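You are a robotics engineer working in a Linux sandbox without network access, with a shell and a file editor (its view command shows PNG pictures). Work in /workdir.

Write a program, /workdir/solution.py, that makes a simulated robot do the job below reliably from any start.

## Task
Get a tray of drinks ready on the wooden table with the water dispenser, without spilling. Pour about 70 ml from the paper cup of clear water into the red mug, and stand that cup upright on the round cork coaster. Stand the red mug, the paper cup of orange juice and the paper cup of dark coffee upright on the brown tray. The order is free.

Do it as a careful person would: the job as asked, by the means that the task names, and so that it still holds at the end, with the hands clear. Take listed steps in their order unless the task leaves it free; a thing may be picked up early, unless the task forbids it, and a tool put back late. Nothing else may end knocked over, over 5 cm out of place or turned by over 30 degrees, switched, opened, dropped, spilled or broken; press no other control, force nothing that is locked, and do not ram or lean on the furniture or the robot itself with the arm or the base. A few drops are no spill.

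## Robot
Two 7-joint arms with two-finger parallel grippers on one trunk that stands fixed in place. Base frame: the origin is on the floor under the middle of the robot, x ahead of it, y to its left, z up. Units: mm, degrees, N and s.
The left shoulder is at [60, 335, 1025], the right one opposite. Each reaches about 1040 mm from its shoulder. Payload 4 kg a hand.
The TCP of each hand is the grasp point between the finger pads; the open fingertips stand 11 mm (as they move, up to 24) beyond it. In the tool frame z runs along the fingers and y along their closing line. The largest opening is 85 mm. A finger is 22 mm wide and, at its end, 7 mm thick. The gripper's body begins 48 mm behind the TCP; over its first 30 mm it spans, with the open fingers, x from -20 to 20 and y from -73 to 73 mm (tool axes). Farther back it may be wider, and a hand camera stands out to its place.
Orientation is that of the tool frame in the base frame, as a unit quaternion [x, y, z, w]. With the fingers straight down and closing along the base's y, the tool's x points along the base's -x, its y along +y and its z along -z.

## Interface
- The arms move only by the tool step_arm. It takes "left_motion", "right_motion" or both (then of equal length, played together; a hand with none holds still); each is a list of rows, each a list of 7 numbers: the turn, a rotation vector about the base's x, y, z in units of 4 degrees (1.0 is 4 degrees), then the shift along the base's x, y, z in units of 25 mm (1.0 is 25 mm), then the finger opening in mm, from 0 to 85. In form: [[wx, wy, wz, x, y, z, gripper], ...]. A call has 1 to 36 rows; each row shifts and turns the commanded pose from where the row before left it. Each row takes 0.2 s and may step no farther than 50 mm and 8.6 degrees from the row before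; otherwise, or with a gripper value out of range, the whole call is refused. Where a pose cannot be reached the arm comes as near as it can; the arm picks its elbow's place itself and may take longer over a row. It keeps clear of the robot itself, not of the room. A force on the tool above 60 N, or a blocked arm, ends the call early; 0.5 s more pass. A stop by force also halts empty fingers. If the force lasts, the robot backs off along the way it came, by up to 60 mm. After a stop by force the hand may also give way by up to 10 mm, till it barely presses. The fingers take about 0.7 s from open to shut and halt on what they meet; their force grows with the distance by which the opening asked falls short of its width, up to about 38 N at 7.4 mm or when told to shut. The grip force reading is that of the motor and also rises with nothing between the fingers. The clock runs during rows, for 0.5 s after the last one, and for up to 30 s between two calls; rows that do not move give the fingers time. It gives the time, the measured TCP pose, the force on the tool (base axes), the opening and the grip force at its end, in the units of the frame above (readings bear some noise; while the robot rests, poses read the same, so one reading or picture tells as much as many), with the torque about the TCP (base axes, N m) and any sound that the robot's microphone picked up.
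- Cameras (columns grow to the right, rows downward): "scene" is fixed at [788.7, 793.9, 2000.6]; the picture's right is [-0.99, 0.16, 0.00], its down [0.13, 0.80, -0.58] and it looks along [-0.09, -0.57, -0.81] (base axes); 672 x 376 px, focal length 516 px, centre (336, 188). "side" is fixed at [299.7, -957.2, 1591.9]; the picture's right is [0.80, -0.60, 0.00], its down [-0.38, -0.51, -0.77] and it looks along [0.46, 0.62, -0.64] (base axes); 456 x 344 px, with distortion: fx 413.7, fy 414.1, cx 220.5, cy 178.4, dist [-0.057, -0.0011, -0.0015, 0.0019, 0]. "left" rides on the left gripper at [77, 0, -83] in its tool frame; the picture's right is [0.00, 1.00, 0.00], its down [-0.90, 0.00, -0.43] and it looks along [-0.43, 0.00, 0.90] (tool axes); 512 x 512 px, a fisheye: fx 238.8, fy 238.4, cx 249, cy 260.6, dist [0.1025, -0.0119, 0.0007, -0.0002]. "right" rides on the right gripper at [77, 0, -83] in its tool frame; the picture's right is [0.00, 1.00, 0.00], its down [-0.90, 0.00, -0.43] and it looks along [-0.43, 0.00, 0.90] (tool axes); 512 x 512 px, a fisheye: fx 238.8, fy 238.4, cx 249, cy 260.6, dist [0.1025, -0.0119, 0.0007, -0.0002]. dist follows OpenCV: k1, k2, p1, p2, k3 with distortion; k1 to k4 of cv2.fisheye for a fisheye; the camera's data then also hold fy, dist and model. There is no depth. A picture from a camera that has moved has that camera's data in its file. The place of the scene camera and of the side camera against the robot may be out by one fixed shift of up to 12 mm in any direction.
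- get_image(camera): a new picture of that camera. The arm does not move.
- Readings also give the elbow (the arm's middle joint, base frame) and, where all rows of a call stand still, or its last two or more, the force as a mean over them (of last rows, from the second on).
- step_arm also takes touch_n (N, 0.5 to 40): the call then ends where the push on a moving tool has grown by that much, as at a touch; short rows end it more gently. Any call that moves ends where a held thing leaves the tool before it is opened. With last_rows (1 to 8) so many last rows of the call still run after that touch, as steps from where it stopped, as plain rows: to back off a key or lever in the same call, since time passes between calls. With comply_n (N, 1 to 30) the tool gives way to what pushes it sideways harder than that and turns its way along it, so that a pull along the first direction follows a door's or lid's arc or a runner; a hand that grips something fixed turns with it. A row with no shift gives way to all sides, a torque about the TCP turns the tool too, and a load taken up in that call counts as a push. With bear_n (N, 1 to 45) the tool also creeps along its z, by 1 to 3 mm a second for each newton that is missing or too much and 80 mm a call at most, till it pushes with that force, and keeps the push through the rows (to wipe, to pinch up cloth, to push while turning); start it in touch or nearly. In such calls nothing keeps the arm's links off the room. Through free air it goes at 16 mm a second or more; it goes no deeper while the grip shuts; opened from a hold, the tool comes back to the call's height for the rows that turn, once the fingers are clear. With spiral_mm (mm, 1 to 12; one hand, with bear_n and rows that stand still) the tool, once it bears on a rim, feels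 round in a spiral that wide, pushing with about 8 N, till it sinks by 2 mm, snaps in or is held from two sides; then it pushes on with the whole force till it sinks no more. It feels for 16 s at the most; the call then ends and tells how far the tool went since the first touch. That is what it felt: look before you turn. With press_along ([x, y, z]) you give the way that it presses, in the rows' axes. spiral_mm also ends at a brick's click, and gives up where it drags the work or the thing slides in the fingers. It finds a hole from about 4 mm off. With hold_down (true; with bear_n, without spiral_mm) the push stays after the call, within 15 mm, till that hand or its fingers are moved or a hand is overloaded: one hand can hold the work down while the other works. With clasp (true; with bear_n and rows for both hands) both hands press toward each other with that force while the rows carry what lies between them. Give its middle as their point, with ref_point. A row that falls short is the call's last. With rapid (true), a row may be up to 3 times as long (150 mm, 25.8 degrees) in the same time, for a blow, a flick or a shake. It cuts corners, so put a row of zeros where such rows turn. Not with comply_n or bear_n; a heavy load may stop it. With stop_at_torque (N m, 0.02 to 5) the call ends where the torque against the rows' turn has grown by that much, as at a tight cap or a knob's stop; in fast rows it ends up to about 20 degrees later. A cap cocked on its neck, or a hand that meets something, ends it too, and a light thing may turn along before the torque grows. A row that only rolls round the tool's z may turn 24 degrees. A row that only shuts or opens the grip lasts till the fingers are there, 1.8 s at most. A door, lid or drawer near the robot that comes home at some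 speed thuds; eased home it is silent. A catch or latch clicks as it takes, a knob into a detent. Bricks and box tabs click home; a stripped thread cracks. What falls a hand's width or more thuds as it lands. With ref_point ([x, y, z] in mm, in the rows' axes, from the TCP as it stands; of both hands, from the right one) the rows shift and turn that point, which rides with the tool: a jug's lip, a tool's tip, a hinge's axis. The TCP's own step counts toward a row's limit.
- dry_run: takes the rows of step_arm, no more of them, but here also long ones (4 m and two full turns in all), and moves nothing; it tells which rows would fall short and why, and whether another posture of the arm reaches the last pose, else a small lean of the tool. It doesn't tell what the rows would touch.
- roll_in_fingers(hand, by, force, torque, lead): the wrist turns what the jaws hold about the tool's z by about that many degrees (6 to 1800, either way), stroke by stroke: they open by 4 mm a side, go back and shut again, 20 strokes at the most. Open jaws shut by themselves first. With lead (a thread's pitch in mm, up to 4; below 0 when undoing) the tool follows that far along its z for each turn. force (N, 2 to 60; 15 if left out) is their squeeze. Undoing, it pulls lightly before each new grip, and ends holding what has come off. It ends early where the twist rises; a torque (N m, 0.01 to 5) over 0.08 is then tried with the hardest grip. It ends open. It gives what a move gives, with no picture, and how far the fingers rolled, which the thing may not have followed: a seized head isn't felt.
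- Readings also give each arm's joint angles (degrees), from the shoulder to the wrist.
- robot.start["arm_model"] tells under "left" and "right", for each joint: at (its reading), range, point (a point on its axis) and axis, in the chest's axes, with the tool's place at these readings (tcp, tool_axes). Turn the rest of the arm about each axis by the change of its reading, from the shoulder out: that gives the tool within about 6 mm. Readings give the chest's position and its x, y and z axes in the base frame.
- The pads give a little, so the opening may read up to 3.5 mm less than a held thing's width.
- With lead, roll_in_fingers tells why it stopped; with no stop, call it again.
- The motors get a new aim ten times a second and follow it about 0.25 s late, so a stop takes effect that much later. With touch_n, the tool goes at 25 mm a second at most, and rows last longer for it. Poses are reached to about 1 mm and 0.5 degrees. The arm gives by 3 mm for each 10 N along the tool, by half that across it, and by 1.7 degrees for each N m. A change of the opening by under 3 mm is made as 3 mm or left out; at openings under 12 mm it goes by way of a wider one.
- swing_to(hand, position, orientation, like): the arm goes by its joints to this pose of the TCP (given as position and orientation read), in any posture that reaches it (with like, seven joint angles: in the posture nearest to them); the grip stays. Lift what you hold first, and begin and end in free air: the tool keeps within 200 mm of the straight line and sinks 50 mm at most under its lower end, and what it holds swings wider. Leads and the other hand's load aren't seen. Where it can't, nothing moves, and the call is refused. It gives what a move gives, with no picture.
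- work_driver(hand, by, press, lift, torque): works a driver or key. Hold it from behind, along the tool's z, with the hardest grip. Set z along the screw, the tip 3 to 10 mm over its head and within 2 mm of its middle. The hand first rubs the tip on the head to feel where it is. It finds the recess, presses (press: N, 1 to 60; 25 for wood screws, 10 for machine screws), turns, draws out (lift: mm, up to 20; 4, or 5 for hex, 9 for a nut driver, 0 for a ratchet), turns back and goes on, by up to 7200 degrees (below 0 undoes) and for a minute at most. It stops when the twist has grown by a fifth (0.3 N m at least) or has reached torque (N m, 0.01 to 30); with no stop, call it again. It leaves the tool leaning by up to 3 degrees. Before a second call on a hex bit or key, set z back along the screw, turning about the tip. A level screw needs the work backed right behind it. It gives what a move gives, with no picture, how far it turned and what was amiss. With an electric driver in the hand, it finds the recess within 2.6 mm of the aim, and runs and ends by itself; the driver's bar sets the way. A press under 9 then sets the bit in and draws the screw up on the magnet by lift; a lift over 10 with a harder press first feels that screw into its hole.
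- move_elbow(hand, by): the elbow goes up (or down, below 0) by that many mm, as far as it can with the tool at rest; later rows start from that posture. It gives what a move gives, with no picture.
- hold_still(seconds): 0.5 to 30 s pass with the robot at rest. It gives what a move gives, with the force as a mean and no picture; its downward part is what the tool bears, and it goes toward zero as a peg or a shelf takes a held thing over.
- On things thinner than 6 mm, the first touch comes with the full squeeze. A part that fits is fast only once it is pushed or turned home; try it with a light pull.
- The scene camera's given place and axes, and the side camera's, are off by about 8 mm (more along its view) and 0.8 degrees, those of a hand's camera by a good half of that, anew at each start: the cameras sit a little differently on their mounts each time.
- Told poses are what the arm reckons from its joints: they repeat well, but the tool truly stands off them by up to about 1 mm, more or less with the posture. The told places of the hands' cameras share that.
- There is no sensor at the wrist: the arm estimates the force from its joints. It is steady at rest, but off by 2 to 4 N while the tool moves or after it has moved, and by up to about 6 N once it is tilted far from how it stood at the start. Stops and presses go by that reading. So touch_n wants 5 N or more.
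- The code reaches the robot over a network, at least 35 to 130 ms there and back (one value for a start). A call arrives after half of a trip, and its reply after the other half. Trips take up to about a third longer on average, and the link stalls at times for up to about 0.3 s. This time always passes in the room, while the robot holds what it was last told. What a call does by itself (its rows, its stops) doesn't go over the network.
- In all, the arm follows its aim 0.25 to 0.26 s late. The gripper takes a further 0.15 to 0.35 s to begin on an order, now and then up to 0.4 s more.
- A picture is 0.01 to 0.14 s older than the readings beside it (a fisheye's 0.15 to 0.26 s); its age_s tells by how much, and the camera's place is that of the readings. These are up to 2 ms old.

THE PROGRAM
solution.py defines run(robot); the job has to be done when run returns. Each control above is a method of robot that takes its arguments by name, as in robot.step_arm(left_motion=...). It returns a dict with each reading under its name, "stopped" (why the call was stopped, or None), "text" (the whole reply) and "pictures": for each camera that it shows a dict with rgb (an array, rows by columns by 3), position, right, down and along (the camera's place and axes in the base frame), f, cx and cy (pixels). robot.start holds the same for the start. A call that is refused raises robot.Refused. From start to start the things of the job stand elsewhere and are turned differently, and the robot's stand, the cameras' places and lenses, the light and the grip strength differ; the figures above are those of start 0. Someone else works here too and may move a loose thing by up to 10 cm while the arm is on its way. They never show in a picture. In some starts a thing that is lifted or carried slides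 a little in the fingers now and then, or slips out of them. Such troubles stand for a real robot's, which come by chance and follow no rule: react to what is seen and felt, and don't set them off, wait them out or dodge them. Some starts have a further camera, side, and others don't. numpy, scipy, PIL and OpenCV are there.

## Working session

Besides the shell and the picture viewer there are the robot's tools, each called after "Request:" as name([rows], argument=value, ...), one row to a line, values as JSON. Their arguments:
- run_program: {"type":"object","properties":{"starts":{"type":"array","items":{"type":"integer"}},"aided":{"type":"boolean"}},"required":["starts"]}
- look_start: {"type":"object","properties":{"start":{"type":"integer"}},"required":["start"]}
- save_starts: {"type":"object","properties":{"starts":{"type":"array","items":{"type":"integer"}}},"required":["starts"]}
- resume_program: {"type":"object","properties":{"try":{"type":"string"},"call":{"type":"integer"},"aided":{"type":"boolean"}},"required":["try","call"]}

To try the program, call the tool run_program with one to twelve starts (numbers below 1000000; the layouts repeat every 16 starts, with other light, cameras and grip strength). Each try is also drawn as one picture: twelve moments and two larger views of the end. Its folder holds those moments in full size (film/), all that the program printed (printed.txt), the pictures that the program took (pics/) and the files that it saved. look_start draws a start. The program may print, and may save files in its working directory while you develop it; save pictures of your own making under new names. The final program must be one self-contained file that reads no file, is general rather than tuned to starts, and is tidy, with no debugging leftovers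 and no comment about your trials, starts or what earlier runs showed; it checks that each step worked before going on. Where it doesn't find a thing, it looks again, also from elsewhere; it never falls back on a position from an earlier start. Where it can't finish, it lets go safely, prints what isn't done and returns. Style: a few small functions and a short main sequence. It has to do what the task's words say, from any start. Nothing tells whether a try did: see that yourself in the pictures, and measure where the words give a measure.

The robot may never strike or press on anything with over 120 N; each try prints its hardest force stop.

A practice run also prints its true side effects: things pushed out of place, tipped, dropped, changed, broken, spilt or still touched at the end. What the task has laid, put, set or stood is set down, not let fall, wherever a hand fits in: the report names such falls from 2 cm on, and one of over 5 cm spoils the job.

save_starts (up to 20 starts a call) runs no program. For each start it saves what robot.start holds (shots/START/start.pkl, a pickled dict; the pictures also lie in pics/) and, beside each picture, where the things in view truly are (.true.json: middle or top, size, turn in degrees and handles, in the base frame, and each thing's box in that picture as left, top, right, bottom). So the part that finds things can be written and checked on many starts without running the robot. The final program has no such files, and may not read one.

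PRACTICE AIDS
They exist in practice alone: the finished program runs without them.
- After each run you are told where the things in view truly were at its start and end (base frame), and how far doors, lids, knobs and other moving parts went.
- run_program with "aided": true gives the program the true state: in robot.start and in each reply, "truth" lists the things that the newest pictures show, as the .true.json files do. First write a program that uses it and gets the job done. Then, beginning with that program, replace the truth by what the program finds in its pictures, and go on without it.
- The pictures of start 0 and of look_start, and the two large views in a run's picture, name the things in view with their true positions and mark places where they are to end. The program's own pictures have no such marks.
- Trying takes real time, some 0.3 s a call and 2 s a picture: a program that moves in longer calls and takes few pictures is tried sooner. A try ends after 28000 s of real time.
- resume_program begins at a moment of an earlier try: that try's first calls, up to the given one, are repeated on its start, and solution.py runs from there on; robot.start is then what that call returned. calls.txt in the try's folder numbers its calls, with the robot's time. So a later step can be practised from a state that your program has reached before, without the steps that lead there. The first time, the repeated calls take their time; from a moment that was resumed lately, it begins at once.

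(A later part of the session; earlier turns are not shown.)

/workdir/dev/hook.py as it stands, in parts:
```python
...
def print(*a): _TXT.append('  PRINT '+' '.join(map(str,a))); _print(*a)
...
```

Request:
run_program(starts=[1106,1107,1108,1109,1110,1111,1112,1113,1114,1115,1116,1117])

```text
start 1106: the program ran to its end; ended at 541 s after 354 calls; force stops 0; side effects: none; picture: runs/056_start1106/film.png
truly, at the start (base frame, mm): paper cup middle [443.0, -398.0, 790.0], turned 45.0 degrees; mug middle [430.0, -581.0, 797.0], turned 156.0 degrees; coaster top [402.0, -258.0, 756.0], turned 155.0 degrees; tray top [299.0, -930.0, 754.0], turned -50.0 degrees; paper cup middle [655.0, -144.0, 790.0], turned 178.0 degrees; paper cup middle [559.0, -274.0, 790.0], turned 119.0 degrees; hot tap lever middle [543.0, -585.0, 913.0], turned to -0.0 degrees (shut 0.0, open 13.0); coaster middle [402.0, -258.0, 753.0], turned 155.0 degrees; cold tap lever middle [543.0, -679.0, 913.0], turned to -0.0 degrees (shut 0.0, open 13.0)
truly, at the end (base frame, mm): paper cup middle [403.0, -256.0, 796.0], turned 44.0 degrees; mug middle [215.0, -871.0, 801.0], turned 95.0 degrees; coaster top [402.0, -258.0, 756.0], turned 155.0 degrees; tray top [299.0, -930.0, 754.0], turned -50.0 degrees; paper cup middle [326.0, -907.0, 794.0], turned 88.0 degrees; paper cup middle [326.0, -1015.0, 794.0], turned 9.0 degrees; serving tray middle [299.0, -930.0, 761.0], turned -50.0 degrees; cold tap lever middle [543.0, -679.0, 913.0], turned to -0.0 degrees (shut 0.0, open 13.0); dispenser power switch middle [627.0, -775.0, 990.0], turned to -12.0 degrees (shut -12.0, open 12.0); dispenser heat switch middle [669.0, -775.0, 990.0], turned to -12.0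 degrees (shut -12.0, open 12.0); hot tap lever middle [543.0, -585.0, 913.0], turned to -0.0 degrees (shut 0.0, open 13.0)
truly, parts that move: hot tap lever turns from 0 (shut) to 13 (open) degrees: -0 at the start, -0 to -0 on the way, -0 at the end; cold tap lever turns from 0 (shut) to 13 (open) degrees: -0 at the start, -0 to -0 on the way, -0 at the end; dispenser power switch turns from -12 (shut) to 12 (open) degrees: -12 at the start, -12 to -12 on the way, -12 at the end; dispenser heat switch turns from -12 (shut) to 12 (open) degrees: -12 at the start, -12 to -12 on the way, -12 at the end; upper desk drawer slides from 0 (shut) to 270 (open) mm: 0 at the start, 0 to 0 on the way, 0 at the end
Poured 66 ml of 70 ml.

start 1107: the program ran to its end; ended at 452 s after 298 calls; force stops 0; side effects: none; picture: runs/056_start1107/film.png
truly, at the start (base frame, mm): paper cup middle [795.0, 164.0, 790.0], turned -27.0 degrees; mug middle [663.0, -146.0, 797.0], turned 61.0 degrees; coaster top [668.0, 163.0, 756.0], turned -155.0 degrees; tray top [717.0, -424.0, 754.0], turned 78.0 degrees; paper cup middle [846.0, 395.0, 790.0], turned 29.0 degrees; paper cup middle [965.0, 259.0, 790.0], turned -6.0 degrees; serving tray middle [717.0, -424.0, 761.0], turned 78.0 degrees
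truly, at the end (base frame, mm): paper cup middle [667.0, 162.0, 796.0], turned -16.0 degrees; mug middle [739.0, -495.0, 801.0], turned 81.0 degrees; coaster top [668.0, 163.0, 756.0], turned -155.0 degrees; tray top [717.0, -424.0, 754.0], turned 78.0 degrees; paper cup middle [681.0, -416.0, 794.0], turned -11.0 degrees; paper cup middle [769.0, -354.0, 794.0], turned -39.0 degrees
truly, parts that move: dispenser power switch turns from -12 (shut) to 12 (open) degrees: -12 at the start, -12 to -12 on the way, -12 at the end; dispenser heat switch turns from -12 (shut) to 12 (open) degrees: -12 at the start, -12 to -12 on the way, -12 at the end; cold tap lever turns from 0 (shut) to 13 (open) degrees: -0 at the start, -0 to -0 on the way, -0 at the end; hot tap lever turns from 0 (shut) to 13 (open) degrees: -0 at the start, -0 to -0 on the way, -0 at the end
Poured 70 ml of 70 ml.

start 1108: the program ran to its end; ended at 468 s after 297 calls; force stops 0; side effects: none; picture: runs/056_start1108/film.png
truly, at the start (base frame, mm): paper cup middle [874.0, 125.0, 790.0], turned -24.0 degrees; mug middle [653.0, 78.0, 797.0], turned 161.0 degrees; coaster top [835.0, 284.0, 756.0], turned -153.0 degrees; tray top [720.0, -270.0, 754.0], turned -90.0 degrees; paper cup middle [698.0, 324.0, 790.0], turned -19.0 degrees; paper cup middle [989.0, 209.0, 790.0], turned -88.0 degrees
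truly, at the end (base frame, mm): paper cup middle [835.0, 285.0, 796.0], turned -10.0 degrees; mug middle [669.0, -262.0, 801.0], turned 151.0 degrees; coaster top [836.0, 284.0, 756.0], turned -152.0 degrees; tray top [720.0, -270.0, 754.0], turned -90.0 degrees; paper cup middle [758.0, -188.0, 794.0], turned -58.0 degrees; paper cup middle [755.0, -352.0, 794.0], turned -138.0 degrees
truly, parts that move: hot tap lever turns from 0 (shut) to 13 (open) degrees: -0 at the start, -0 to -0 on the way, -0 at the end; cold tap lever turns from 0 (shut) to 13 (open) degrees: -0 at the start, -0 to -0 on the way, -0 at the end; dispenser power switch turns from -12 (shut) to 12 (open) degrees: -12 at the start, -12 to -12 on the way, -12 at the end; dispenser heat switch turns from -12 (shut) to 12 (open) degrees: -12 at the start, -12 to -12 on the way, -12 at the end
Poured 70 ml of 70 ml.

start 1109: the program ran to its end; ended at 414 s after 280 calls; force stops 0; side effects: none; picture: runs/056_start1109/film.png
truly, at the start (base frame, mm): paper cup middle [865.0, 33.0, 790.0], turned 14.0 degrees; mug middle [705.0, -113.0, 797.0], turned 175.0 degrees; coaster top [692.0, 21.0, 756.0], turned -41.0 degrees; tray top [720.0, -370.0, 754.0], turned -90.0 degrees; paper cup middle [789.0, 231.0, 790.0], turned -149.0 degrees; paper cup middle [938.0, 194.0, 790.0], turned -123.0 degrees; serving tray middle [720.0, -370.0, 761.0], turned -90.0 degrees
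truly, at the end (base frame, mm): paper cup middle [690.0, 21.0, 796.0], turned 5.0 degrees; mug middle [669.0, -365.0, 801.0], turned 155.0 degrees; coaster top [692.0, 21.0, 756.0], turned -41.0 degrees; tray top [720.0, -370.0, 754.0], turned -90.0 degrees; paper cup middle [751.0, -453.0, 794.0], turned 160.0 degrees; paper cup middle [754.0, -292.0, 794.0], turned -152.0 degrees
truly, parts that move: cold tap lever turns from 0 (shut) to 13 (open) degrees: -0 at the start, -0 to -0 on the way, -0 at the end; dispenser power switch turns from -12 (shut) to 12 (open) degrees: -12 at the start, -12 to -12 on the way, -12 at the end; dispenser heat switch turns from -12 (shut) to 12 (open) degrees: -12 at the start, -12 to -12 on the way, -12 at the end; hot tap lever turns from 0 (shut) to 13 (open) degrees: -0 at the start, -0 to -0 on the way, -0 at the end
Poured 66 ml of 70 ml.

start 1110: the program ran to its end; ended at 561 s after 384 calls; force stops 0; side effects: none; picture: runs/056_start1110/film.png
truly, at the start (base frame, mm): paper cup middle [779.0, 168.0, 790.0], turned -13.0 degrees; mug middle [973.0, 45.0, 797.0], turned 75.0 degrees; coaster top [660.0, -25.0, 756.0], turned 90.0 degrees; tray top [669.0, -496.0, 754.0], turned 61.0 degrees; paper cup middle [733.0, 287.0, 790.0], turned 98.0 degrees; paper cup middle [964.0, 238.0, 790.0], turned -149.0 degrees
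truly, at the end (base frame, mm): paper cup middle [662.0, -26.0, 796.0], turned -33.0 degrees; mug middle [654.0, -485.0, 801.0], turned -28.0 degrees; coaster top [660.0, -25.0, 756.0], turned 90.0 degrees; tray top [669.0, -496.0, 754.0], turned 61.0 degrees; paper cup middle [734.0, -439.0, 794.0], turned 66.0 degrees; paper cup middle [660.0, -582.0, 794.0], turned 144.0 degrees
truly, parts that move: dispenser power switch turns from -12 (shut) to 12 (open) degrees: -12 at the start, -12 to -12 on the way, -12 at the end; cold tap lever turns from 0 (shut) to 13 (open) degrees: -0 at the start, -0 to -0 on the way, -0 at the end; dispenser heat switch turns from -12 (shut) to 12 (open) degrees: -12 at the start, -12 to -12 on the way, -12 at the end; hot tap lever turns from 0 (shut) to 13 (open) degrees: -0 at the start, -0 to -0 on the way, -0 at the end
Poured 69 ml of 70 ml.

start 1111: the program ran to its end; ended at 476 s after 327 calls; force stops 0; side effects: none; picture: runs/056_start1111/film.png
truly, at the start (base frame, mm): paper cup middle [801.0, 165.0, 790.0], turned -91.0 degrees; mug middle [708.0, -35.0, 797.0], turned -79.0 degrees; coaster top [685.0, 205.0, 756.0], turned -100.0 degrees; tray top [844.0, -504.0, 754.0], turned 0.0 degrees; paper cup middle [681.0, 321.0, 790.0], turned 82.0 degrees; paper cup middle [969.0, 185.0, 790.0], turned 27.0 degrees; coaster middle [685.0, 205.0, 753.0], turned -100.0 degrees
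truly, at the end (base frame, mm): paper cup middle [685.0, 205.0, 796.0], turned -81.0 degrees; mug middle [744.0, -544.0, 801.0], turned -169.0 degrees; coaster top [685.0, 205.0, 756.0], turned -100.0 degrees; tray top [844.0, -504.0, 754.0], turned 0.0 degrees; paper cup middle [922.0, -540.0, 794.0], turned 21.0 degrees; paper cup middle [842.0, -468.0, 794.0], turned -24.0 degrees
truly, parts that move: dispenser power switch turns from -12 (shut) to 12 (open) degrees: -12 at the start, -12 to -12 on the way, -12 at the end; cold tap lever turns from 0 (shut) to 13 (open) degrees: -0 at the start, -0 to -0 on the way, -0 at the end; dispenser heat switch turns from -12 (shut) to 12 (open) degrees: -12 at the start, -12 to -12 on the way, -12 at the end; hot tap lever turns from 0 (shut) to 13 (open) degrees: -0 at the start, -0 to -0 on the way, -0 at the end
Poured 69 ml of 70 ml.

start 1112: the program ran to its end; ended at 420 s after 287 calls; force stops 0; side effects: none; picture: runs/056_start1112/film.png
truly, at the start (base frame, mm): paper cup middle [795.0, 82.0, 790.0], turned 153.0 degrees; mug middle [661.0, -110.0, 797.0], turned 173.0 degrees; coaster top [596.0, 15.0, 756.0], turned -88.0 degrees; tray top [611.0, -493.0, 754.0], turned 46.0 degrees; paper cup middle [649.0, 294.0, 790.0], turned 20.0 degrees; paper cup middle [907.0, 143.0, 790.0], turned 49.0 degrees; coaster middle [596.0, 15.0, 753.0], turned -88.0 degrees
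truly, at the end (base frame, mm): paper cup middle [595.0, 13.0, 796.0], turned 153.0 degrees; mug middle [563.0, -580.0, 801.0], turned -167.0 degrees; coaster top [596.0, 15.0, 756.0], turned -88.0 degrees; tray top [611.0, -493.0, 754.0], turned 46.0 degrees; paper cup middle [693.0, -460.0, 794.0], turned -38.0 degrees; paper cup middle [584.0, -469.0, 794.0], turned 8.0 degrees
truly, parts that move: dispenser power switch turns from -12 (shut) to 12 (open) degrees: -12 at the start, -12 to -12 on the way, -12 at the end; cold tap lever turns from 0 (shut) to 13 (open) degrees: -0 at the start, -0 to -0 on the way, -0 at the end; dispenser heat switch turns from -12 (shut) to 12 (open) degrees: -12 at the start, -12 to -12 on the way, -12 at the end; hot tap lever turns from 0 (shut) to 13 (open) degrees: -0 at the start, -0 to -0 on the way, -0 at the end
Poured 66 ml of 70 ml.

start 1113: the program ran to its end; ended at 468 s after 310 calls; force stops 0; side effects: none; picture: runs/056_start1113/film.png
truly, at the start (base frame, mm): paper cup middle [805.0, 66.0, 790.0], turned 95.0 degrees; mug middle [601.0, -61.0, 797.0], turned 62.0 degrees; coaster top [648.0, 143.0, 756.0], turned 37.0 degrees; tray top [678.0, -522.0, 754.0], turned -57.0 degrees; paper cup middle [673.0, 320.0, 790.0], turned 64.0 degrees; paper cup middle [859.0, 162.0, 790.0], turned 3.0 degrees; coaster middle [648.0, 143.0, 753.0], turned 37.0 degrees
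truly, at the end (base frame, mm): paper cup middle [648.0, 141.0, 796.0], turned 124.0 degrees; mug middle [683.0, -438.0, 801.0], turned -14.0 degrees; coaster top [648.0, 143.0, 756.0], turned 37.0 degrees; tray top [678.0, -522.0, 754.0], turned -57.0 degrees; paper cup middle [747.0, -573.0, 794.0], turned -4.0 degrees; paper cup middle [649.0, -540.0, 794.0], turned -38.0 degrees
truly, parts that move: dispenser power switch turns from -12 (shut) to 12 (open) degrees: -12 at the start, -12 to -12 on the way, -12 at the end; cold tap lever turns from 0 (shut) to 13 (open) degrees: -0 at the start, -0 to -0 on the way, -0 at the end; dispenser heat switch turns from -12 (shut) to 12 (open) degrees: -12 at the start, -12 to -12 on the way, -12 at the end; hot tap lever turns from 0 (shut) to 13 (open) degrees: -0 at the start, -0 to -0 on the way, -0 at the end
Setback: the mug does not come along
Poured 71 ml of 70 ml.

start 1114: the program ran to its end; ended at 482 s after 323 calls; force stops 0; side effects: none; picture: runs/056_start1114/film.png
truly, at the start (base frame, mm): paper cup middle [783.0, 83.0, 790.0], turned -59.0 degrees; mug middle [732.0, -224.0, 797.0], turned -86.0 degrees; coaster top [653.0, -16.0, 756.0], turned 162.0 degrees; tray top [817.0, -563.0, 754.0], turned -20.0 degrees; paper cup middle [663.0, 290.0, 790.0], turned 136.0 degrees; paper cup middle [947.0, 182.0, 790.0], turned 122.0 degrees
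truly, at the end (base frame, mm): paper cup middle [655.0, -14.0, 796.0], turned -69.0 degrees; mug middle [746.0, -518.0, 801.0], turned -107.0 degrees; coaster top [653.0, -16.0, 756.0], turned 162.0 degrees; tray top [817.0, -563.0, 754.0], turned -20.0 degrees; paper cup middle [909.0, -559.0, 794.0], turned 75.0 degrees; paper cup middle [807.0, -599.0, 794.0], turned 54.0 degrees
truly, parts that move: cold tap lever turns from 0 (shut) to 13 (open) degrees: -0 at the start, -0 to -0 on the way, -0 at the end; dispenser power switch turns from -12 (shut) to 12 (open) degrees: -12 at the start, -12 to -12 on the way, -12 at the end; dispenser heat switch turns from -12 (shut) to 12 (open) degrees: -12 at the start, -12 to -12 on the way, -12 at the end; hot tap lever turns from 0 (shut) to 13 (open) degrees: -0 at the start, -0 to -0 on the way, -0 at the end
Poured 66 ml of 70 ml.

start 1115: the program ran to its end; ended at 421 s after 280 calls; force stops 0; side effects: none; picture: runs/056_start1115/film.png
truly, at the start (base frame, mm): paper cup middle [791.0, 142.0, 790.0], turned -131.0 degrees; mug middle [780.0, 2.0, 797.0], turned -90.0 degrees; coaster top [658.0, 47.0, 756.0], turned -143.0 degrees; tray top [690.0, -329.0, 754.0], turned -84.0 degrees; paper cup middle [741.0, 384.0, 790.0], turned 112.0 degrees; paper cup middle [929.0, 201.0, 790.0], turned 39.0 degrees
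truly, at the end (base frame, mm): paper cup middle [659.0, 48.0, 796.0], turned -140.0 degrees; mug middle [738.0, -422.0, 801.0], turned -84.0 degrees; coaster top [658.0, 47.0, 756.0], turned -143.0 degrees; tray top [690.0, -329.0, 754.0], turned -84.0 degrees; paper cup middle [718.0, -244.0, 794.0], turned 73.0 degrees; paper cup middle [654.0, -333.0, 794.0], turned 29.0 degrees
truly, parts that move: hot tap lever turns from 0 (shut) to 13 (open) degrees: -0 at the start, -0 to -0 on the way, -0 at the end; cold tap lever turns from 0 (shut) to 13 (open) degrees: -0 at the start, -0 to -0 on the way, -0 at the end; dispenser power switch turns from -12 (shut) to 12 (open) degrees: -12 at the start, -12 to -12 on the way, -12 at the end; dispenser heat switch turns from -12 (shut) to 12 (open) degrees: -12 at the start, -12 to -12 on the way, -12 at the end
Poured 66 ml of 70 ml.

start 1116: the program ran to its end; ended at 670 s after 438 calls; force stops 0; side effects: none; picture: runs/056_start1116/film.png
truly, at the start (base frame, mm): paper cup middle [867.0, 54.0, 790.0], turned -94.0 degrees; mug middle [994.0, 41.0, 797.0], turned -86.0 degrees; coaster top [718.0, 96.0, 756.0], turned -177.0 degrees; tray top [709.0, -463.0, 754.0], turned 36.0 degrees; paper cup middle [797.0, 324.0, 790.0], turned -102.0 degrees; paper cup middle [972.0, 219.0, 790.0], turned 145.0 degrees
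truly, at the end (base frame, mm): paper cup middle [720.0, 97.0, 796.0], turned -96.0 degrees; mug middle [679.0, -542.0, 801.0], turned 4.0 degrees; coaster top [718.0, 96.0, 756.0], turned -177.0 degrees; tray top [709.0, -463.0, 754.0], turned 36.0 degrees; paper cup middle [799.0, -445.0, 794.0], turned -157.0 degrees; paper cup middle [691.0, -442.0, 794.0], turned 105.0 degrees
truly, parts that move: dispenser power switch turns from -12 (shut) to 12 (open) degrees: -12 at the start, -12 to -12 on the way, -12 at the end; cold tap lever turns from 0 (shut) to 13 (open) degrees: -0 at the start, -0 to -0 on the way, -0 at the end; dispenser heat switch turns from -12 (shut) to 12 (open) degrees: -12 at the start, -12 to -12 on the way, -12 at the end; hot tap lever turns from 0 (shut) to 13 (open) degrees: -0 at the start, -0 to -0 on the way, -0 at the end
Setback: there is no room at the mug
Poured 69 ml of 70 ml.

start 1117: the program ran to its end; ended at 646 s after 419 calls; force stops 0; side effects: none; picture: runs/056_start1117/film.png
truly, at the start (base frame, mm): paper cup middle [879.0, 20.0, 790.0], turned 8.0 degrees; mug middle [659.0, -54.0, 797.0], turned -39.0 degrees; coaster top [692.0, 130.0, 756.0], turned 28.0 degrees; tray top [679.0, -521.0, 754.0], turned -12.0 degrees; paper cup middle [847.0, 157.0, 790.0], turned 158.0 degrees; paper cup middle [955.0, 201.0, 790.0], turned -125.0 degrees
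truly, at the end (base frame, mm): paper cup middle [700.0, 129.0, 796.0], turned 16.0 degrees; mug middle [604.0, -553.0, 801.0], turned -49.0 degrees; coaster top [691.0, 129.0, 756.0], turned 28.0 degrees; tray top [679.0, -521.0, 754.0], turned -12.0 degrees; paper cup middle [754.0, -575.0, 794.0], turned 119.0 degrees; paper cup middle [684.0, -486.0, 794.0], turned -174.0 degrees
truly, parts that move: cold tap lever turns from 0 (shut) to 13 (open) degrees: -0 at the start, -0 to -0 on the way, -0 at the end; dispenser power switch turns from -12 (shut) to 12 (open) degrees: -12 at the start, -12 to -12 on the way, -12 at the end; dispenser heat switch turns from -12 (shut) to 12 (open) degrees: -12 at the start, -12 to -12 on the way, -12 at the end; hot tap lever turns from 0 (shut) to 13 (open) degrees: -0 at the start, -0 to -0 on the way, -0 at the end
Poured 70 ml of 70 ml.
```

```bash
cd /workdir; python3 dev/ml.py 056; ls runs/056_start1113 runs/056_start1113/film | tr '\n' ' '; cmp solution.py dev/final_v2.py && echo same
```

```text
056_start1106 68(1.00) 65(1.00) | Poured 66 ml of 70 ml.
056_start1107 76(1.00) 76(1.00) 77(1.00) | Poured 70 ml of 70 ml.
056_start1108 73(1.00) 73(1.00) 72(1.00) | Poured 70 ml of 70 ml.
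056_start1109 67(0.99) 67(0.99) 66(1.00) | Poured 66 ml of 70 ml.
056_start1110 65(0.98) | Poured 69 ml of 70 ml.
056_start1111 76(0.92) 73(0.96) 69(0.96) | Poured 69 ml of 70 ml.
056_start1112 67(0.99) 68(1.00) 68(0.99) | Poured 66 ml of 70 ml.
056_start1113 70(0.99) 70(1.00) 74(0.99) 73(1.00) 72(0.99) | Setback: the mug does not come along / Poured 71 ml of 70 ml.
056_start1114 68(0.99) 69(0.97) 65(1.00) | Poured 66 ml of 70 ml.
056_start1115 69(1.00) 69(1.00) | Poured 66 ml of 70 ml.
056_start1116 67(1.00) 71(1.00) 70(1.00) | Setback: there is no room at the mug / Poured 69 ml of 70 ml.
056_start1117 71(0.99) 72(0.98) 68(0.98) | Poured 70 ml of 70 ml.
runs/056_start1113: calls.txt film film.png pics printed.txt solution.py  runs/056_start1113/film: 00_0s.png 01_36s.png 02_57s.png 03_81s.png 04_104s.png 05_135s.png 06_160s.png 07_201s.png 08_252s.png 09_318s.png 10_378s.png 11_468s.png same
```

View /workdir/runs/056_start1113/film.png

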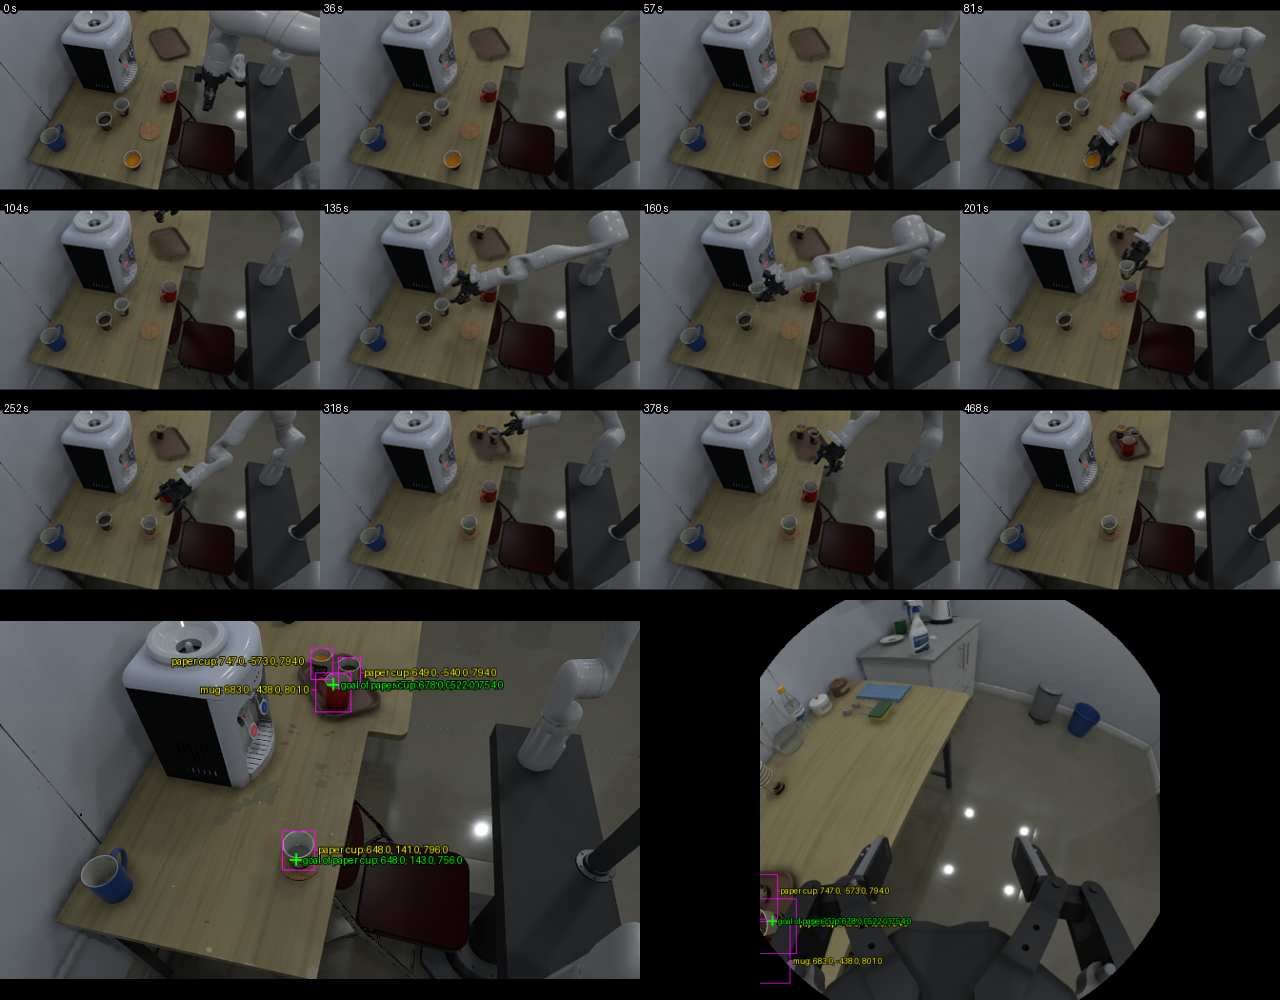

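```bash
cd /workdir && python3 - <<'E'
import glob,cv2,numpy as np
tiles=[]
for d in sorted(glob.glob('runs/056_start*')):
    fs=sorted(glob.glob(d+'/film/*.png')); a,b=cv2.imread(fs[0]),cv2.imread(fs[-1])
    h,w=a.shape[:2]; c=lambda x:cv2.resize(np.clip(x[:,int(.05*w):int(.72*w)]*1.35,0,255).astype(np.uint8),(300,250),interpolation=cv2.INTER_AREA)
    t=np.hstack([c(a),c(b)]); cv2.putText(t,d[-4:],(4,16),0,.55,(0,255,255),2); tiles.append(t)
cv2.imwrite('dev/ends_056.png',np.vstack([np.hstack(tiles[i:i+3]) for i in range(0,12,3)]))
d='runs/056_start1113'; fs=sorted(glob.glob(d+'/film/*.png')); print(cv2.imread(fs[0]).shape)
E
```

```text
(400, 640, 3)
```

View /workdir/dev/ends_056.png

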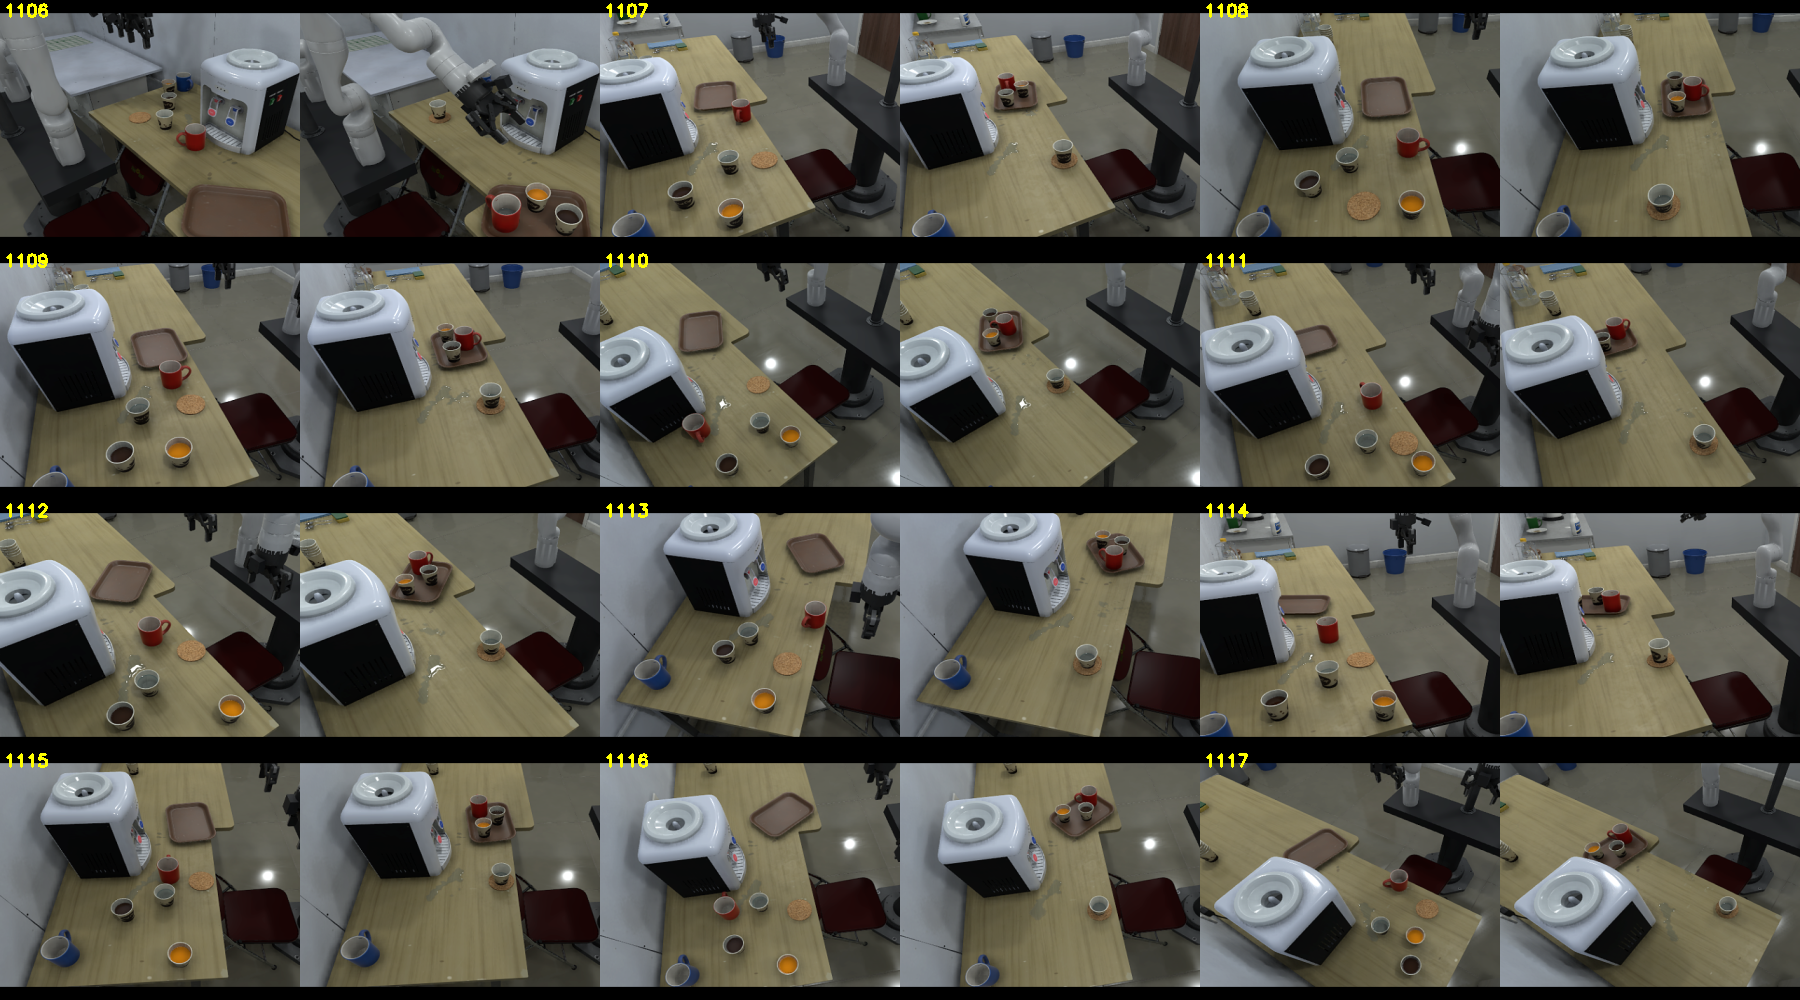

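Request:
run_program(starts=[1118,1119,1120,1121,2310,2316,2317,2322,47005,47018,90214,90215])

```text
start 1118: the program ran to its end; ended at 529 s after 367 calls; force stops 0; side effects: none; picture: runs/057_start1118/film.png
truly, at the start (base frame, mm): paper cup middle [776.0, 57.0, 790.0], turned 43.0 degrees; mug middle [597.0, 1.0, 797.0], turned -116.0 degrees; coaster top [623.0, 199.0, 756.0], turned 137.0 degrees; tray top [664.0, -535.0, 754.0], turned -141.0 degrees; paper cup middle [813.0, 365.0, 790.0], turned 64.0 degrees; paper cup middle [944.0, 193.0, 790.0], turned 98.0 degrees; coaster middle [623.0, 199.0, 753.0], turned 137.0 degrees
truly, at the end (base frame, mm): paper cup middle [623.0, 197.0, 796.0], turned 93.0 degrees; mug middle [628.0, -501.0, 801.0], turned 156.0 degrees; coaster top [623.0, 199.0, 756.0], turned 137.0 degrees; tray top [664.0, -535.0, 754.0], turned -141.0 degrees; paper cup middle [616.0, -611.0, 794.0], turned -16.0 degrees; paper cup middle [745.0, -513.0, 794.0], turned 48.0 degrees
truly, parts that move: hot tap lever turns from 0 (shut) to 13 (open) degrees: -0 at the start, -0 to -0 on the way, -0 at the end; cold tap lever turns from 0 (shut) to 13 (open) degrees: -0 at the start, -0 to -0 on the way, -0 at the end; dispenser power switch turns from -12 (shut) to 12 (open) degrees: -12 at the start, -12 to -12 on the way, -12 at the end; dispenser heat switch turns from -12 (shut) to 12 (open) degrees: -12 at the start, -12 to -12 on the way, -12 at the end
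Poured 69 ml of 70 ml.

start 1119: the program ran to its end; ended at 515 s after 347 calls; force stops 0; side effects: none; picture: runs/057_start1119/film.png
truly, at the start (base frame, mm): paper cup middle [524.0, -423.0, 790.0], turned -12.0 degrees; mug middle [466.0, -592.0, 797.0], turned -86.0 degrees; coaster top [362.0, -288.0, 756.0], turned 125.0 degrees; tray top [389.0, -973.0, 754.0], turned -107.0 degrees; paper cup middle [712.0, -146.0, 790.0], turned 180.0 degrees; paper cup middle [700.0, -367.0, 790.0], turned 96.0 degrees; hot tap lever middle [593.0, -635.0, 913.0], turned to -0.0 degrees (shut 0.0, open 13.0); cold tap lever middle [593.0, -729.0, 913.0], turned to -0.0 degrees (shut 0.0, open 13.0); coaster middle [362.0, -288.0, 753.0], turned 125.0 degrees; water dispenser middle [706.0, -682.0, 933.0], turned -90.0 degrees; drip grille middle [597.0, -682.0, 776.0], turned -90.0 degrees; drip tray middle [596.0, -682.0, 767.0], turned -90.0 degrees
truly, at the end (base frame, mm): paper cup middle [364.0, -288.0, 796.0], turned -10.0 degrees; mug middle [443.0, -922.0, 801.0], turned -106.0 degrees; coaster top [362.0, -288.0, 756.0], turned 125.0 degrees; tray top [389.0, -973.0, 754.0], turned -107.0 degrees; paper cup middle [397.0, -1057.0, 794.0], turned 98.0 degrees; paper cup middle [355.0, -965.0, 794.0], turned 46.0 degrees; serving tray middle [389.0, -973.0, 761.0], turned -107.0 degrees; cold tap lever middle [593.0, -729.0, 913.0], turned to -0.0 degrees (shut 0.0, open 13.0); dispenser power switch middle [677.0, -825.0, 990.0], turned to -12.0 degrees (shut -12.0, open 12.0); hot tap lever middle [593.0, -635.0, 913.0], turned to -0.0 degrees (shut 0.0, open 13.0)
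truly, parts that move: hot tap lever turns from 0 (shut) to 13 (open) degrees: -0 at the start, -0 to -0 on the way, -0 at the end; cold tap lever turns from 0 (shut) to 13 (open) degrees: -0 at the start, -0 to -0 on the way, -0 at the end; dispenser power switch turns from -12 (shut) to 12 (open) degrees: -12 at the start, -12 to -12 on the way, -12 at the end; dispenser heat switch turns from -12 (shut) to 12 (open) degrees: -12 at the start, -12 to -12 on the way, -12 at the end; upper desk drawer slides from 0 (shut) to 270 (open) mm: 0 at the start, 0 to 0 on the way, 0 at the end
Poured 69 ml of 70 ml.

start 1120: the program ran to its end; ended at 493 s after 332 calls; force stops 0; side effects: none; picture: runs/057_start1120/film.png
truly, at the start (base frame, mm): paper cup middle [908.0, 17.0, 790.0], turned -60.0 degrees; mug middle [780.0, -55.0, 797.0], turned 4.0 degrees; coaster top [729.0, 84.0, 756.0], turned -154.0 degrees; tray top [844.0, -590.0, 754.0], turned -29.0 degrees; paper cup middle [691.0, 304.0, 790.0], turned -19.0 degrees; paper cup middle [932.0, 214.0, 790.0], turned 147.0 degrees
truly, at the end (base frame, mm): paper cup middle [728.0, 84.0, 796.0], turned -39.0 degrees; mug middle [805.0, -527.0, 801.0], turned -28.0 degrees; coaster top [729.0, 84.0, 756.0], turned -154.0 degrees; tray top [844.0, -590.0, 754.0], turned -29.0 degrees; paper cup middle [933.0, -598.0, 794.0], turned -90.0 degrees; paper cup middle [826.0, -622.0, 794.0], turned 86.0 degrees
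truly, parts that move: cold tap lever turns from 0 (shut) to 13 (open) degrees: -0 at the start, -0 to -0 on the way, -0 at the end; dispenser power switch turns from -12 (shut) to 12 (open) degrees: -12 at the start, -12 to -12 on the way, -12 at the end; dispenser heat switch turns from -12 (shut) to 12 (open) degrees: -12 at the start, -12 to -12 on the way, -12 at the end; hot tap lever turns from 0 (shut) to 13 (open) degrees: -0 at the start, -0 to -0 on the way, -0 at the end
Poured 65 ml of 70 ml.

start 1121: the program ran to its end; ended at 447 s after 279 calls; force stops 0; side effects: none; picture: runs/057_start1121/film.png
truly, at the start (base frame, mm): paper cup middle [757.0, 93.0, 790.0], turned -167.0 degrees; mug middle [602.0, 2.0, 797.0], turned -24.0 degrees; coaster top [594.0, 133.0, 756.0], turned 7.0 degrees; tray top [670.0, -320.0, 754.0], turned -90.0 degrees; paper cup middle [713.0, 276.0, 790.0], turned -5.0 degrees; paper cup middle [908.0, 175.0, 790.0], turned 52.0 degrees
truly, at the end (base frame, mm): paper cup middle [590.0, 139.0, 796.0], turned 162.0 degrees; mug middle [652.0, -322.0, 801.0], turned -4.0 degrees; coaster top [594.0, 133.0, 756.0], turned 7.0 degrees; tray top [670.0, -320.0, 754.0], turned -90.0 degrees; paper cup middle [708.0, -404.0, 794.0], turned -55.0 degrees; paper cup middle [703.0, -238.0, 794.0], turned 22.0 degrees
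truly, parts that move: hot tap lever turns from 0 (shut) to 13 (open) degrees: -0 at the start, -0 to -0 on the way, -0 at the end; cold tap lever turns from 0 (shut) to 13 (open) degrees: -0 at the start, -0 to -0 on the way, -0 at the end; dispenser power switch turns from -12 (shut) to 12 (open) degrees: -12 at the start, -12 to -12 on the way, -12 at the end; dispenser heat switch turns from -12 (shut) to 12 (open) degrees: -12 at the start, -12 to -12 on the way, -12 at the end
Poured 66 ml of 70 ml.

start 2310: the program ran to its end; ended at 598 s after 392 calls; force stops 0; side effects: none; picture: runs/057_start2310/film.png
truly, at the start (base frame, mm): paper cup middle [779.0, 168.0, 790.0], turned -13.0 degrees; mug middle [973.0, 45.0, 797.0], turned 75.0 degrees; coaster top [660.0, -25.0, 756.0], turned 90.0 degrees; tray top [669.0, -496.0, 754.0], turned 61.0 degrees; paper cup middle [733.0, 287.0, 790.0], turned 98.0 degrees; paper cup middle [964.0, 238.0, 790.0], turned -149.0 degrees
truly, at the end (base frame, mm): paper cup middle [661.0, -26.0, 796.0], turned -33.0 degrees; mug middle [650.0, -486.0, 801.0], turned -30.0 degrees; coaster top [660.0, -25.0, 756.0], turned 90.0 degrees; tray top [669.0, -496.0, 754.0], turned 61.0 degrees; paper cup middle [731.0, -440.0, 794.0], turned 69.0 degrees; paper cup middle [662.0, -587.0, 794.0], turned 140.0 degrees
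truly, parts that move: dispenser power switch turns from -12 (shut) to 12 (open) degrees: -12 at the start, -12 to -12 on the way, -12 at the end; cold tap lever turns from 0 (shut) to 13 (open) degrees: -0 at the start, -0 to -0 on the way, -0 at the end; dispenser heat switch turns from -12 (shut) to 12 (open) degrees: -12 at the start, -12 to -12 on the way, -12 at the end; hot tap lever turns from 0 (shut) to 13 (open) degrees: -0 at the start, -0 to -0 on the way, -0 at the end
Poured 69 ml of 70 ml.

start 2316: the program ran to its end; ended at 642 s after 447 calls; force stops 0; side effects: none; picture: runs/057_start2316/film.png
truly, at the start (base frame, mm): paper cup middle [867.0, 54.0, 790.0], turned -94.0 degrees; mug middle [994.0, 41.0, 797.0], turned -86.0 degrees; coaster top [718.0, 96.0, 756.0], turned -177.0 degrees; tray top [709.0, -463.0, 754.0], turned 36.0 degrees; paper cup middle [797.0, 324.0, 790.0], turned -102.0 degrees; paper cup middle [972.0, 219.0, 790.0], turned 145.0 degrees
truly, at the end (base frame, mm): paper cup middle [715.0, 98.0, 796.0], turned -96.0 degrees; mug middle [681.0, -545.0, 801.0], turned -10.0 degrees; coaster top [718.0, 96.0, 756.0], turned -177.0 degrees; tray top [709.0, -463.0, 754.0], turned 36.0 degrees; paper cup middle [800.0, -448.0, 794.0], turned -153.0 degrees; paper cup middle [692.0, -438.0, 794.0], turned 103.0 degrees
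truly, parts that move: cold tap lever turns from 0 (shut) to 13 (open) degrees: -0 at the start, -0 to -0 on the way, -0 at the end; dispenser power switch turns from -12 (shut) to 12 (open) degrees: -12 at the start, -12 to -12 on the way, -12 at the end; dispenser heat switch turns from -12 (shut) to 12 (open) degrees: -12 at the start, -12 to -12 on the way, -12 at the end; hot tap lever turns from 0 (shut) to 13 (open) degrees: -0 at the start, -0 to -0 on the way, -0 at the end
Poured 75 ml of 70 ml.

start 2317: the program ran to its end; ended at 502 s after 331 calls; force stops 0; side effects: none; picture: runs/057_start2317/film.png
truly, at the start (base frame, mm): paper cup middle [879.0, 20.0, 790.0], turned 8.0 degrees; mug middle [659.0, -54.0, 797.0], turned -39.0 degrees; coaster top [692.0, 130.0, 756.0], turned 28.0 degrees; tray top [679.0, -521.0, 754.0], turned -12.0 degrees; paper cup middle [847.0, 157.0, 790.0], turned 158.0 degrees; paper cup middle [955.0, 201.0, 790.0], turned -125.0 degrees; coaster middle [692.0, 130.0, 753.0], turned 28.0 degrees
truly, at the end (base frame, mm): paper cup middle [689.0, 130.0, 796.0], turned 9.0 degrees; mug middle [603.0, -553.0, 801.0], turned -50.0 degrees; coaster top [692.0, 130.0, 756.0], turned 28.0 degrees; tray top [679.0, -521.0, 754.0], turned -12.0 degrees; paper cup middle [754.0, -572.0, 794.0], turned 120.0 degrees; paper cup middle [687.0, -485.0, 794.0], turned -174.0 degrees
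truly, parts that move: cold tap lever turns from 0 (shut) to 13 (open) degrees: -0 at the start, -0 to -0 on the way, -0 at the end; dispenser power switch turns from -12 (shut) to 12 (open) degrees: -12 at the start, -12 to -12 on the way, -12 at the end; dispenser heat switch turns from -12 (shut) to 12 (open) degrees: -12 at the start, -12 to -12 on the way, -12 at the end; hot tap lever turns from 0 (shut) to 13 (open) degrees: -0 at the start, -0 to -0 on the way, -0 at the end
Poured 69 ml of 70 ml.

start 2322: the program ran to its end; ended at 521 s after 354 calls; force stops 0; side effects: none; picture: runs/057_start2322/film.png
truly, at the start (base frame, mm): paper cup middle [443.0, -398.0, 790.0], turned 45.0 degrees; mug middle [430.0, -581.0, 797.0], turned 156.0 degrees; coaster top [402.0, -258.0, 756.0], turned 155.0 degrees; tray top [299.0, -930.0, 754.0], turned -50.0 degrees; paper cup middle [655.0, -144.0, 790.0], turned 178.0 degrees; paper cup middle [559.0, -274.0, 790.0], turned 119.0 degrees; hot tap lever middle [543.0, -585.0, 913.0], turned to -0.0 degrees (shut 0.0, open 13.0); cold tap lever middle [543.0, -679.0, 913.0], turned to -0.0 degrees (shut 0.0, open 13.0); dispenser power switch middle [627.0, -775.0, 990.0], turned to -12.0 degrees (shut -12.0, open 12.0); water dispenser middle [656.0, -632.0, 933.0], turned -90.0 degrees; drip grille middle [547.0, -632.0, 776.0], turned -90.0 degrees; dispenser heat switch middle [669.0, -775.0, 990.0], turned to -12.0 degrees (shut -12.0, open 12.0); drip tray middle [546.0, -632.0, 767.0], turned -90.0 degrees
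truly, at the end (base frame, mm): paper cup middle [402.0, -257.0, 796.0], turned 44.0 degrees; mug middle [215.0, -873.0, 801.0], turned 95.0 degrees; coaster top [402.0, -258.0, 756.0], turned 155.0 degrees; tray top [299.0, -930.0, 754.0], turned -50.0 degrees; paper cup middle [325.0, -910.0, 794.0], turned 88.0 degrees; paper cup middle [328.0, -1013.0, 794.0], turned 9.0 degrees; serving tray middle [299.0, -930.0, 761.0], turned -50.0 degrees; cold tap lever middle [543.0, -679.0, 913.0], turned to -0.0 degrees (shut 0.0, open 13.0); dispenser power switch middle [627.0, -775.0, 990.0], turned to -12.0 degrees (shut -12.0, open 12.0); dispenser heat switch middle [669.0, -775.0, 990.0], turned to -12.0 degrees (shut -12.0, open 12.0); hot tap lever middle [543.0, -585.0, 913.0], turned to -0.0 degrees (shut 0.0, open 13.0)
truly, parts that move: hot tap lever turns from 0 (shut) to 13 (open) degrees: -0 at the start, -0 to -0 on the way, -0 at the end; cold tap lever turns from 0 (shut) to 13 (open) degrees: -0 at the start, -0 to -0 on the way, -0 at the end; dispenser power switch turns from -12 (shut) to 12 (open) degrees: -12 at the start, -12 to -12 on the way, -12 at the end; dispenser heat switch turns from -12 (shut) to 12 (open) degrees: -12 at the start, -12 to -12 on the way, -12 at the end; upper desk drawer slides from 0 (shut) to 270 (open) mm: 0 at the start, 0 to 0 on the way, 0 at the end
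Poured 68 ml of 70 ml.

start 47005: the program ran to its end; ended at 538 s after 343 calls; force stops 0; side effects: none; picture: runs/057_start47005/film.png
truly, at the start (base frame, mm): paper cup middle [879.0, 20.0, 790.0], turned 8.0 degrees; mug middle [659.0, -54.0, 797.0], turned -39.0 degrees; coaster top [692.0, 130.0, 756.0], turned 28.0 degrees; tray top [679.0, -521.0, 754.0], turned -12.0 degrees; paper cup middle [847.0, 157.0, 790.0], turned 158.0 degrees; paper cup middle [955.0, 201.0, 790.0], turned -125.0 degrees
truly, at the end (base frame, mm): paper cup middle [691.0, 129.0, 796.0], turned 9.0 degrees; mug middle [604.0, -553.0, 801.0], turned -49.0 degrees; coaster top [692.0, 130.0, 756.0], turned 28.0 degrees; tray top [679.0, -521.0, 754.0], turned -12.0 degrees; paper cup middle [753.0, -575.0, 794.0], turned 118.0 degrees; paper cup middle [685.0, -486.0, 794.0], turned -174.0 degrees
truly, parts that move: cold tap lever turns from 0 (shut) to 13 (open) degrees: -0 at the start, -0 to -0 on the way, -0 at the end; dispenser power switch turns from -12 (shut) to 12 (open) degrees: -12 at the start, -12 to -12 on the way, -12 at the end; dispenser heat switch turns from -12 (shut) to 12 (open) degrees: -12 at the start, -12 to -12 on the way, -12 at the end; hot tap lever turns from 0 (shut) to 13 (open) degrees: -0 at the start, -0 to -0 on the way, -0 at the end
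Poured 70 ml of 70 ml.

start 47018: the program ran to its end; ended at 492 s after 328 calls; force stops 0; side effects: none; picture: runs/057_start47018/film.png
truly, at the start (base frame, mm): paper cup middle [783.0, 83.0, 790.0], turned -59.0 degrees; mug middle [732.0, -224.0, 797.0], turned -86.0 degrees; coaster top [653.0, -16.0, 756.0], turned 162.0 degrees; tray top [817.0, -563.0, 754.0], turned -20.0 degrees; paper cup middle [663.0, 290.0, 790.0], turned 136.0 degrees; paper cup middle [947.0, 182.0, 790.0], turned 122.0 degrees
truly, at the end (base frame, mm): paper cup middle [655.0, -11.0, 796.0], turned -59.0 degrees; mug middle [745.0, -515.0, 801.0], turned -116.0 degrees; coaster top [653.0, -16.0, 756.0], turned 162.0 degrees; tray top [817.0, -563.0, 754.0], turned -20.0 degrees; paper cup middle [906.0, -555.0, 794.0], turned 75.0 degrees; paper cup middle [804.0, -593.0, 794.0], turned 63.0 degrees
truly, parts that move: cold tap lever turns from 0 (shut) to 13 (open) degrees: -0 at the start, -0 to -0 on the way, -0 at the end; dispenser power switch turns from -12 (shut) to 12 (open) degrees: -12 at the start, -12 to -12 on the way, -12 at the end; dispenser heat switch turns from -12 (shut) to 12 (open) degrees: -12 at the start, -12 to -12 on the way, -12 at the end; hot tap lever turns from 0 (shut) to 13 (open) degrees: -0 at the start, -0 to -0 on the way, -0 at the end
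Poured 67 ml of 70 ml.

start 90214: the program ran to its end; ended at 566 s after 392 calls; force stops 0; side effects: none; picture: runs/057_start90214/film.png
truly, at the start (base frame, mm): paper cup middle [779.0, 168.0, 790.0], turned -13.0 degrees; mug middle [973.0, 45.0, 797.0], turned 75.0 degrees; coaster top [660.0, -25.0, 756.0], turned 90.0 degrees; tray top [669.0, -496.0, 754.0], turned 61.0 degrees; paper cup middle [733.0, 287.0, 790.0], turned 98.0 degrees; paper cup middle [964.0, 238.0, 790.0], turned -149.0 degrees
truly, at the end (base frame, mm): paper cup middle [660.0, -25.0, 796.0], turned -33.0 degrees; mug middle [653.0, -486.0, 801.0], turned -31.0 degrees; coaster top [660.0, -25.0, 756.0], turned 90.0 degrees; tray top [669.0, -496.0, 754.0], turned 61.0 degrees; paper cup middle [731.0, -440.0, 794.0], turned 69.0 degrees; paper cup middle [660.0, -585.0, 794.0], turned 142.0 degrees
truly, parts that move: dispenser power switch turns from -12 (shut) to 12 (open) degrees: -12 at the start, -12 to -12 on the way, -12 at the end; cold tap lever turns from 0 (shut) to 13 (open) degrees: -0 at the start, -0 to -0 on the way, -0 at the end; dispenser heat switch turns from -12 (shut) to 12 (open) degrees: -12 at the start, -12 to -12 on the way, -12 at the end; hot tap lever turns from 0 (shut) to 13 (open) degrees: -0 at the start, -0 to -0 on the way, -0 at the end
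Poured 72 ml of 70 ml.

start 90215: the program ran to its end; ended at 495 s after 325 calls; force stops 0; side effects: none; picture: runs/057_start90215/film.png
truly, at the start (base frame, mm): paper cup middle [801.0, 165.0, 790.0], turned -91.0 degrees; mug middle [708.0, -35.0, 797.0], turned -79.0 degrees; coaster top [685.0, 205.0, 756.0], turned -100.0 degrees; tray top [844.0, -504.0, 754.0], turned 0.0 degrees; paper cup middle [681.0, 321.0, 790.0], turned 82.0 degrees; paper cup middle [969.0, 185.0, 790.0], turned 27.0 degrees; coaster middle [685.0, 205.0, 753.0], turned -100.0 degrees
truly, at the end (base frame, mm): paper cup middle [684.0, 204.0, 796.0], turned -81.0 degrees; mug middle [745.0, -544.0, 801.0], turned -168.0 degrees; coaster top [685.0, 205.0, 756.0], turned -100.0 degrees; tray top [844.0, -504.0, 754.0], turned 0.0 degrees; paper cup middle [921.0, -539.0, 794.0], turned 21.0 degrees; paper cup middle [840.0, -466.0, 794.0], turned -23.0 degrees
truly, parts that move: dispenser power switch turns from -12 (shut) to 12 (open) degrees: -12 at the start, -12 to -12 on the way, -12 at the end; cold tap lever turns from 0 (shut) to 13 (open) degrees: -0 at the start, -0 to -0 on the way, -0 at the end; dispenser heat switch turns from -12 (shut) to 12 (open) degrees: -12 at the start, -12 to -12 on the way, -12 at the end; hot tap lever turns from 0 (shut) to 13 (open) degrees: -0 at the start, -0 to -0 on the way, -0 at the end
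Poured 66 ml of 70 ml.
```

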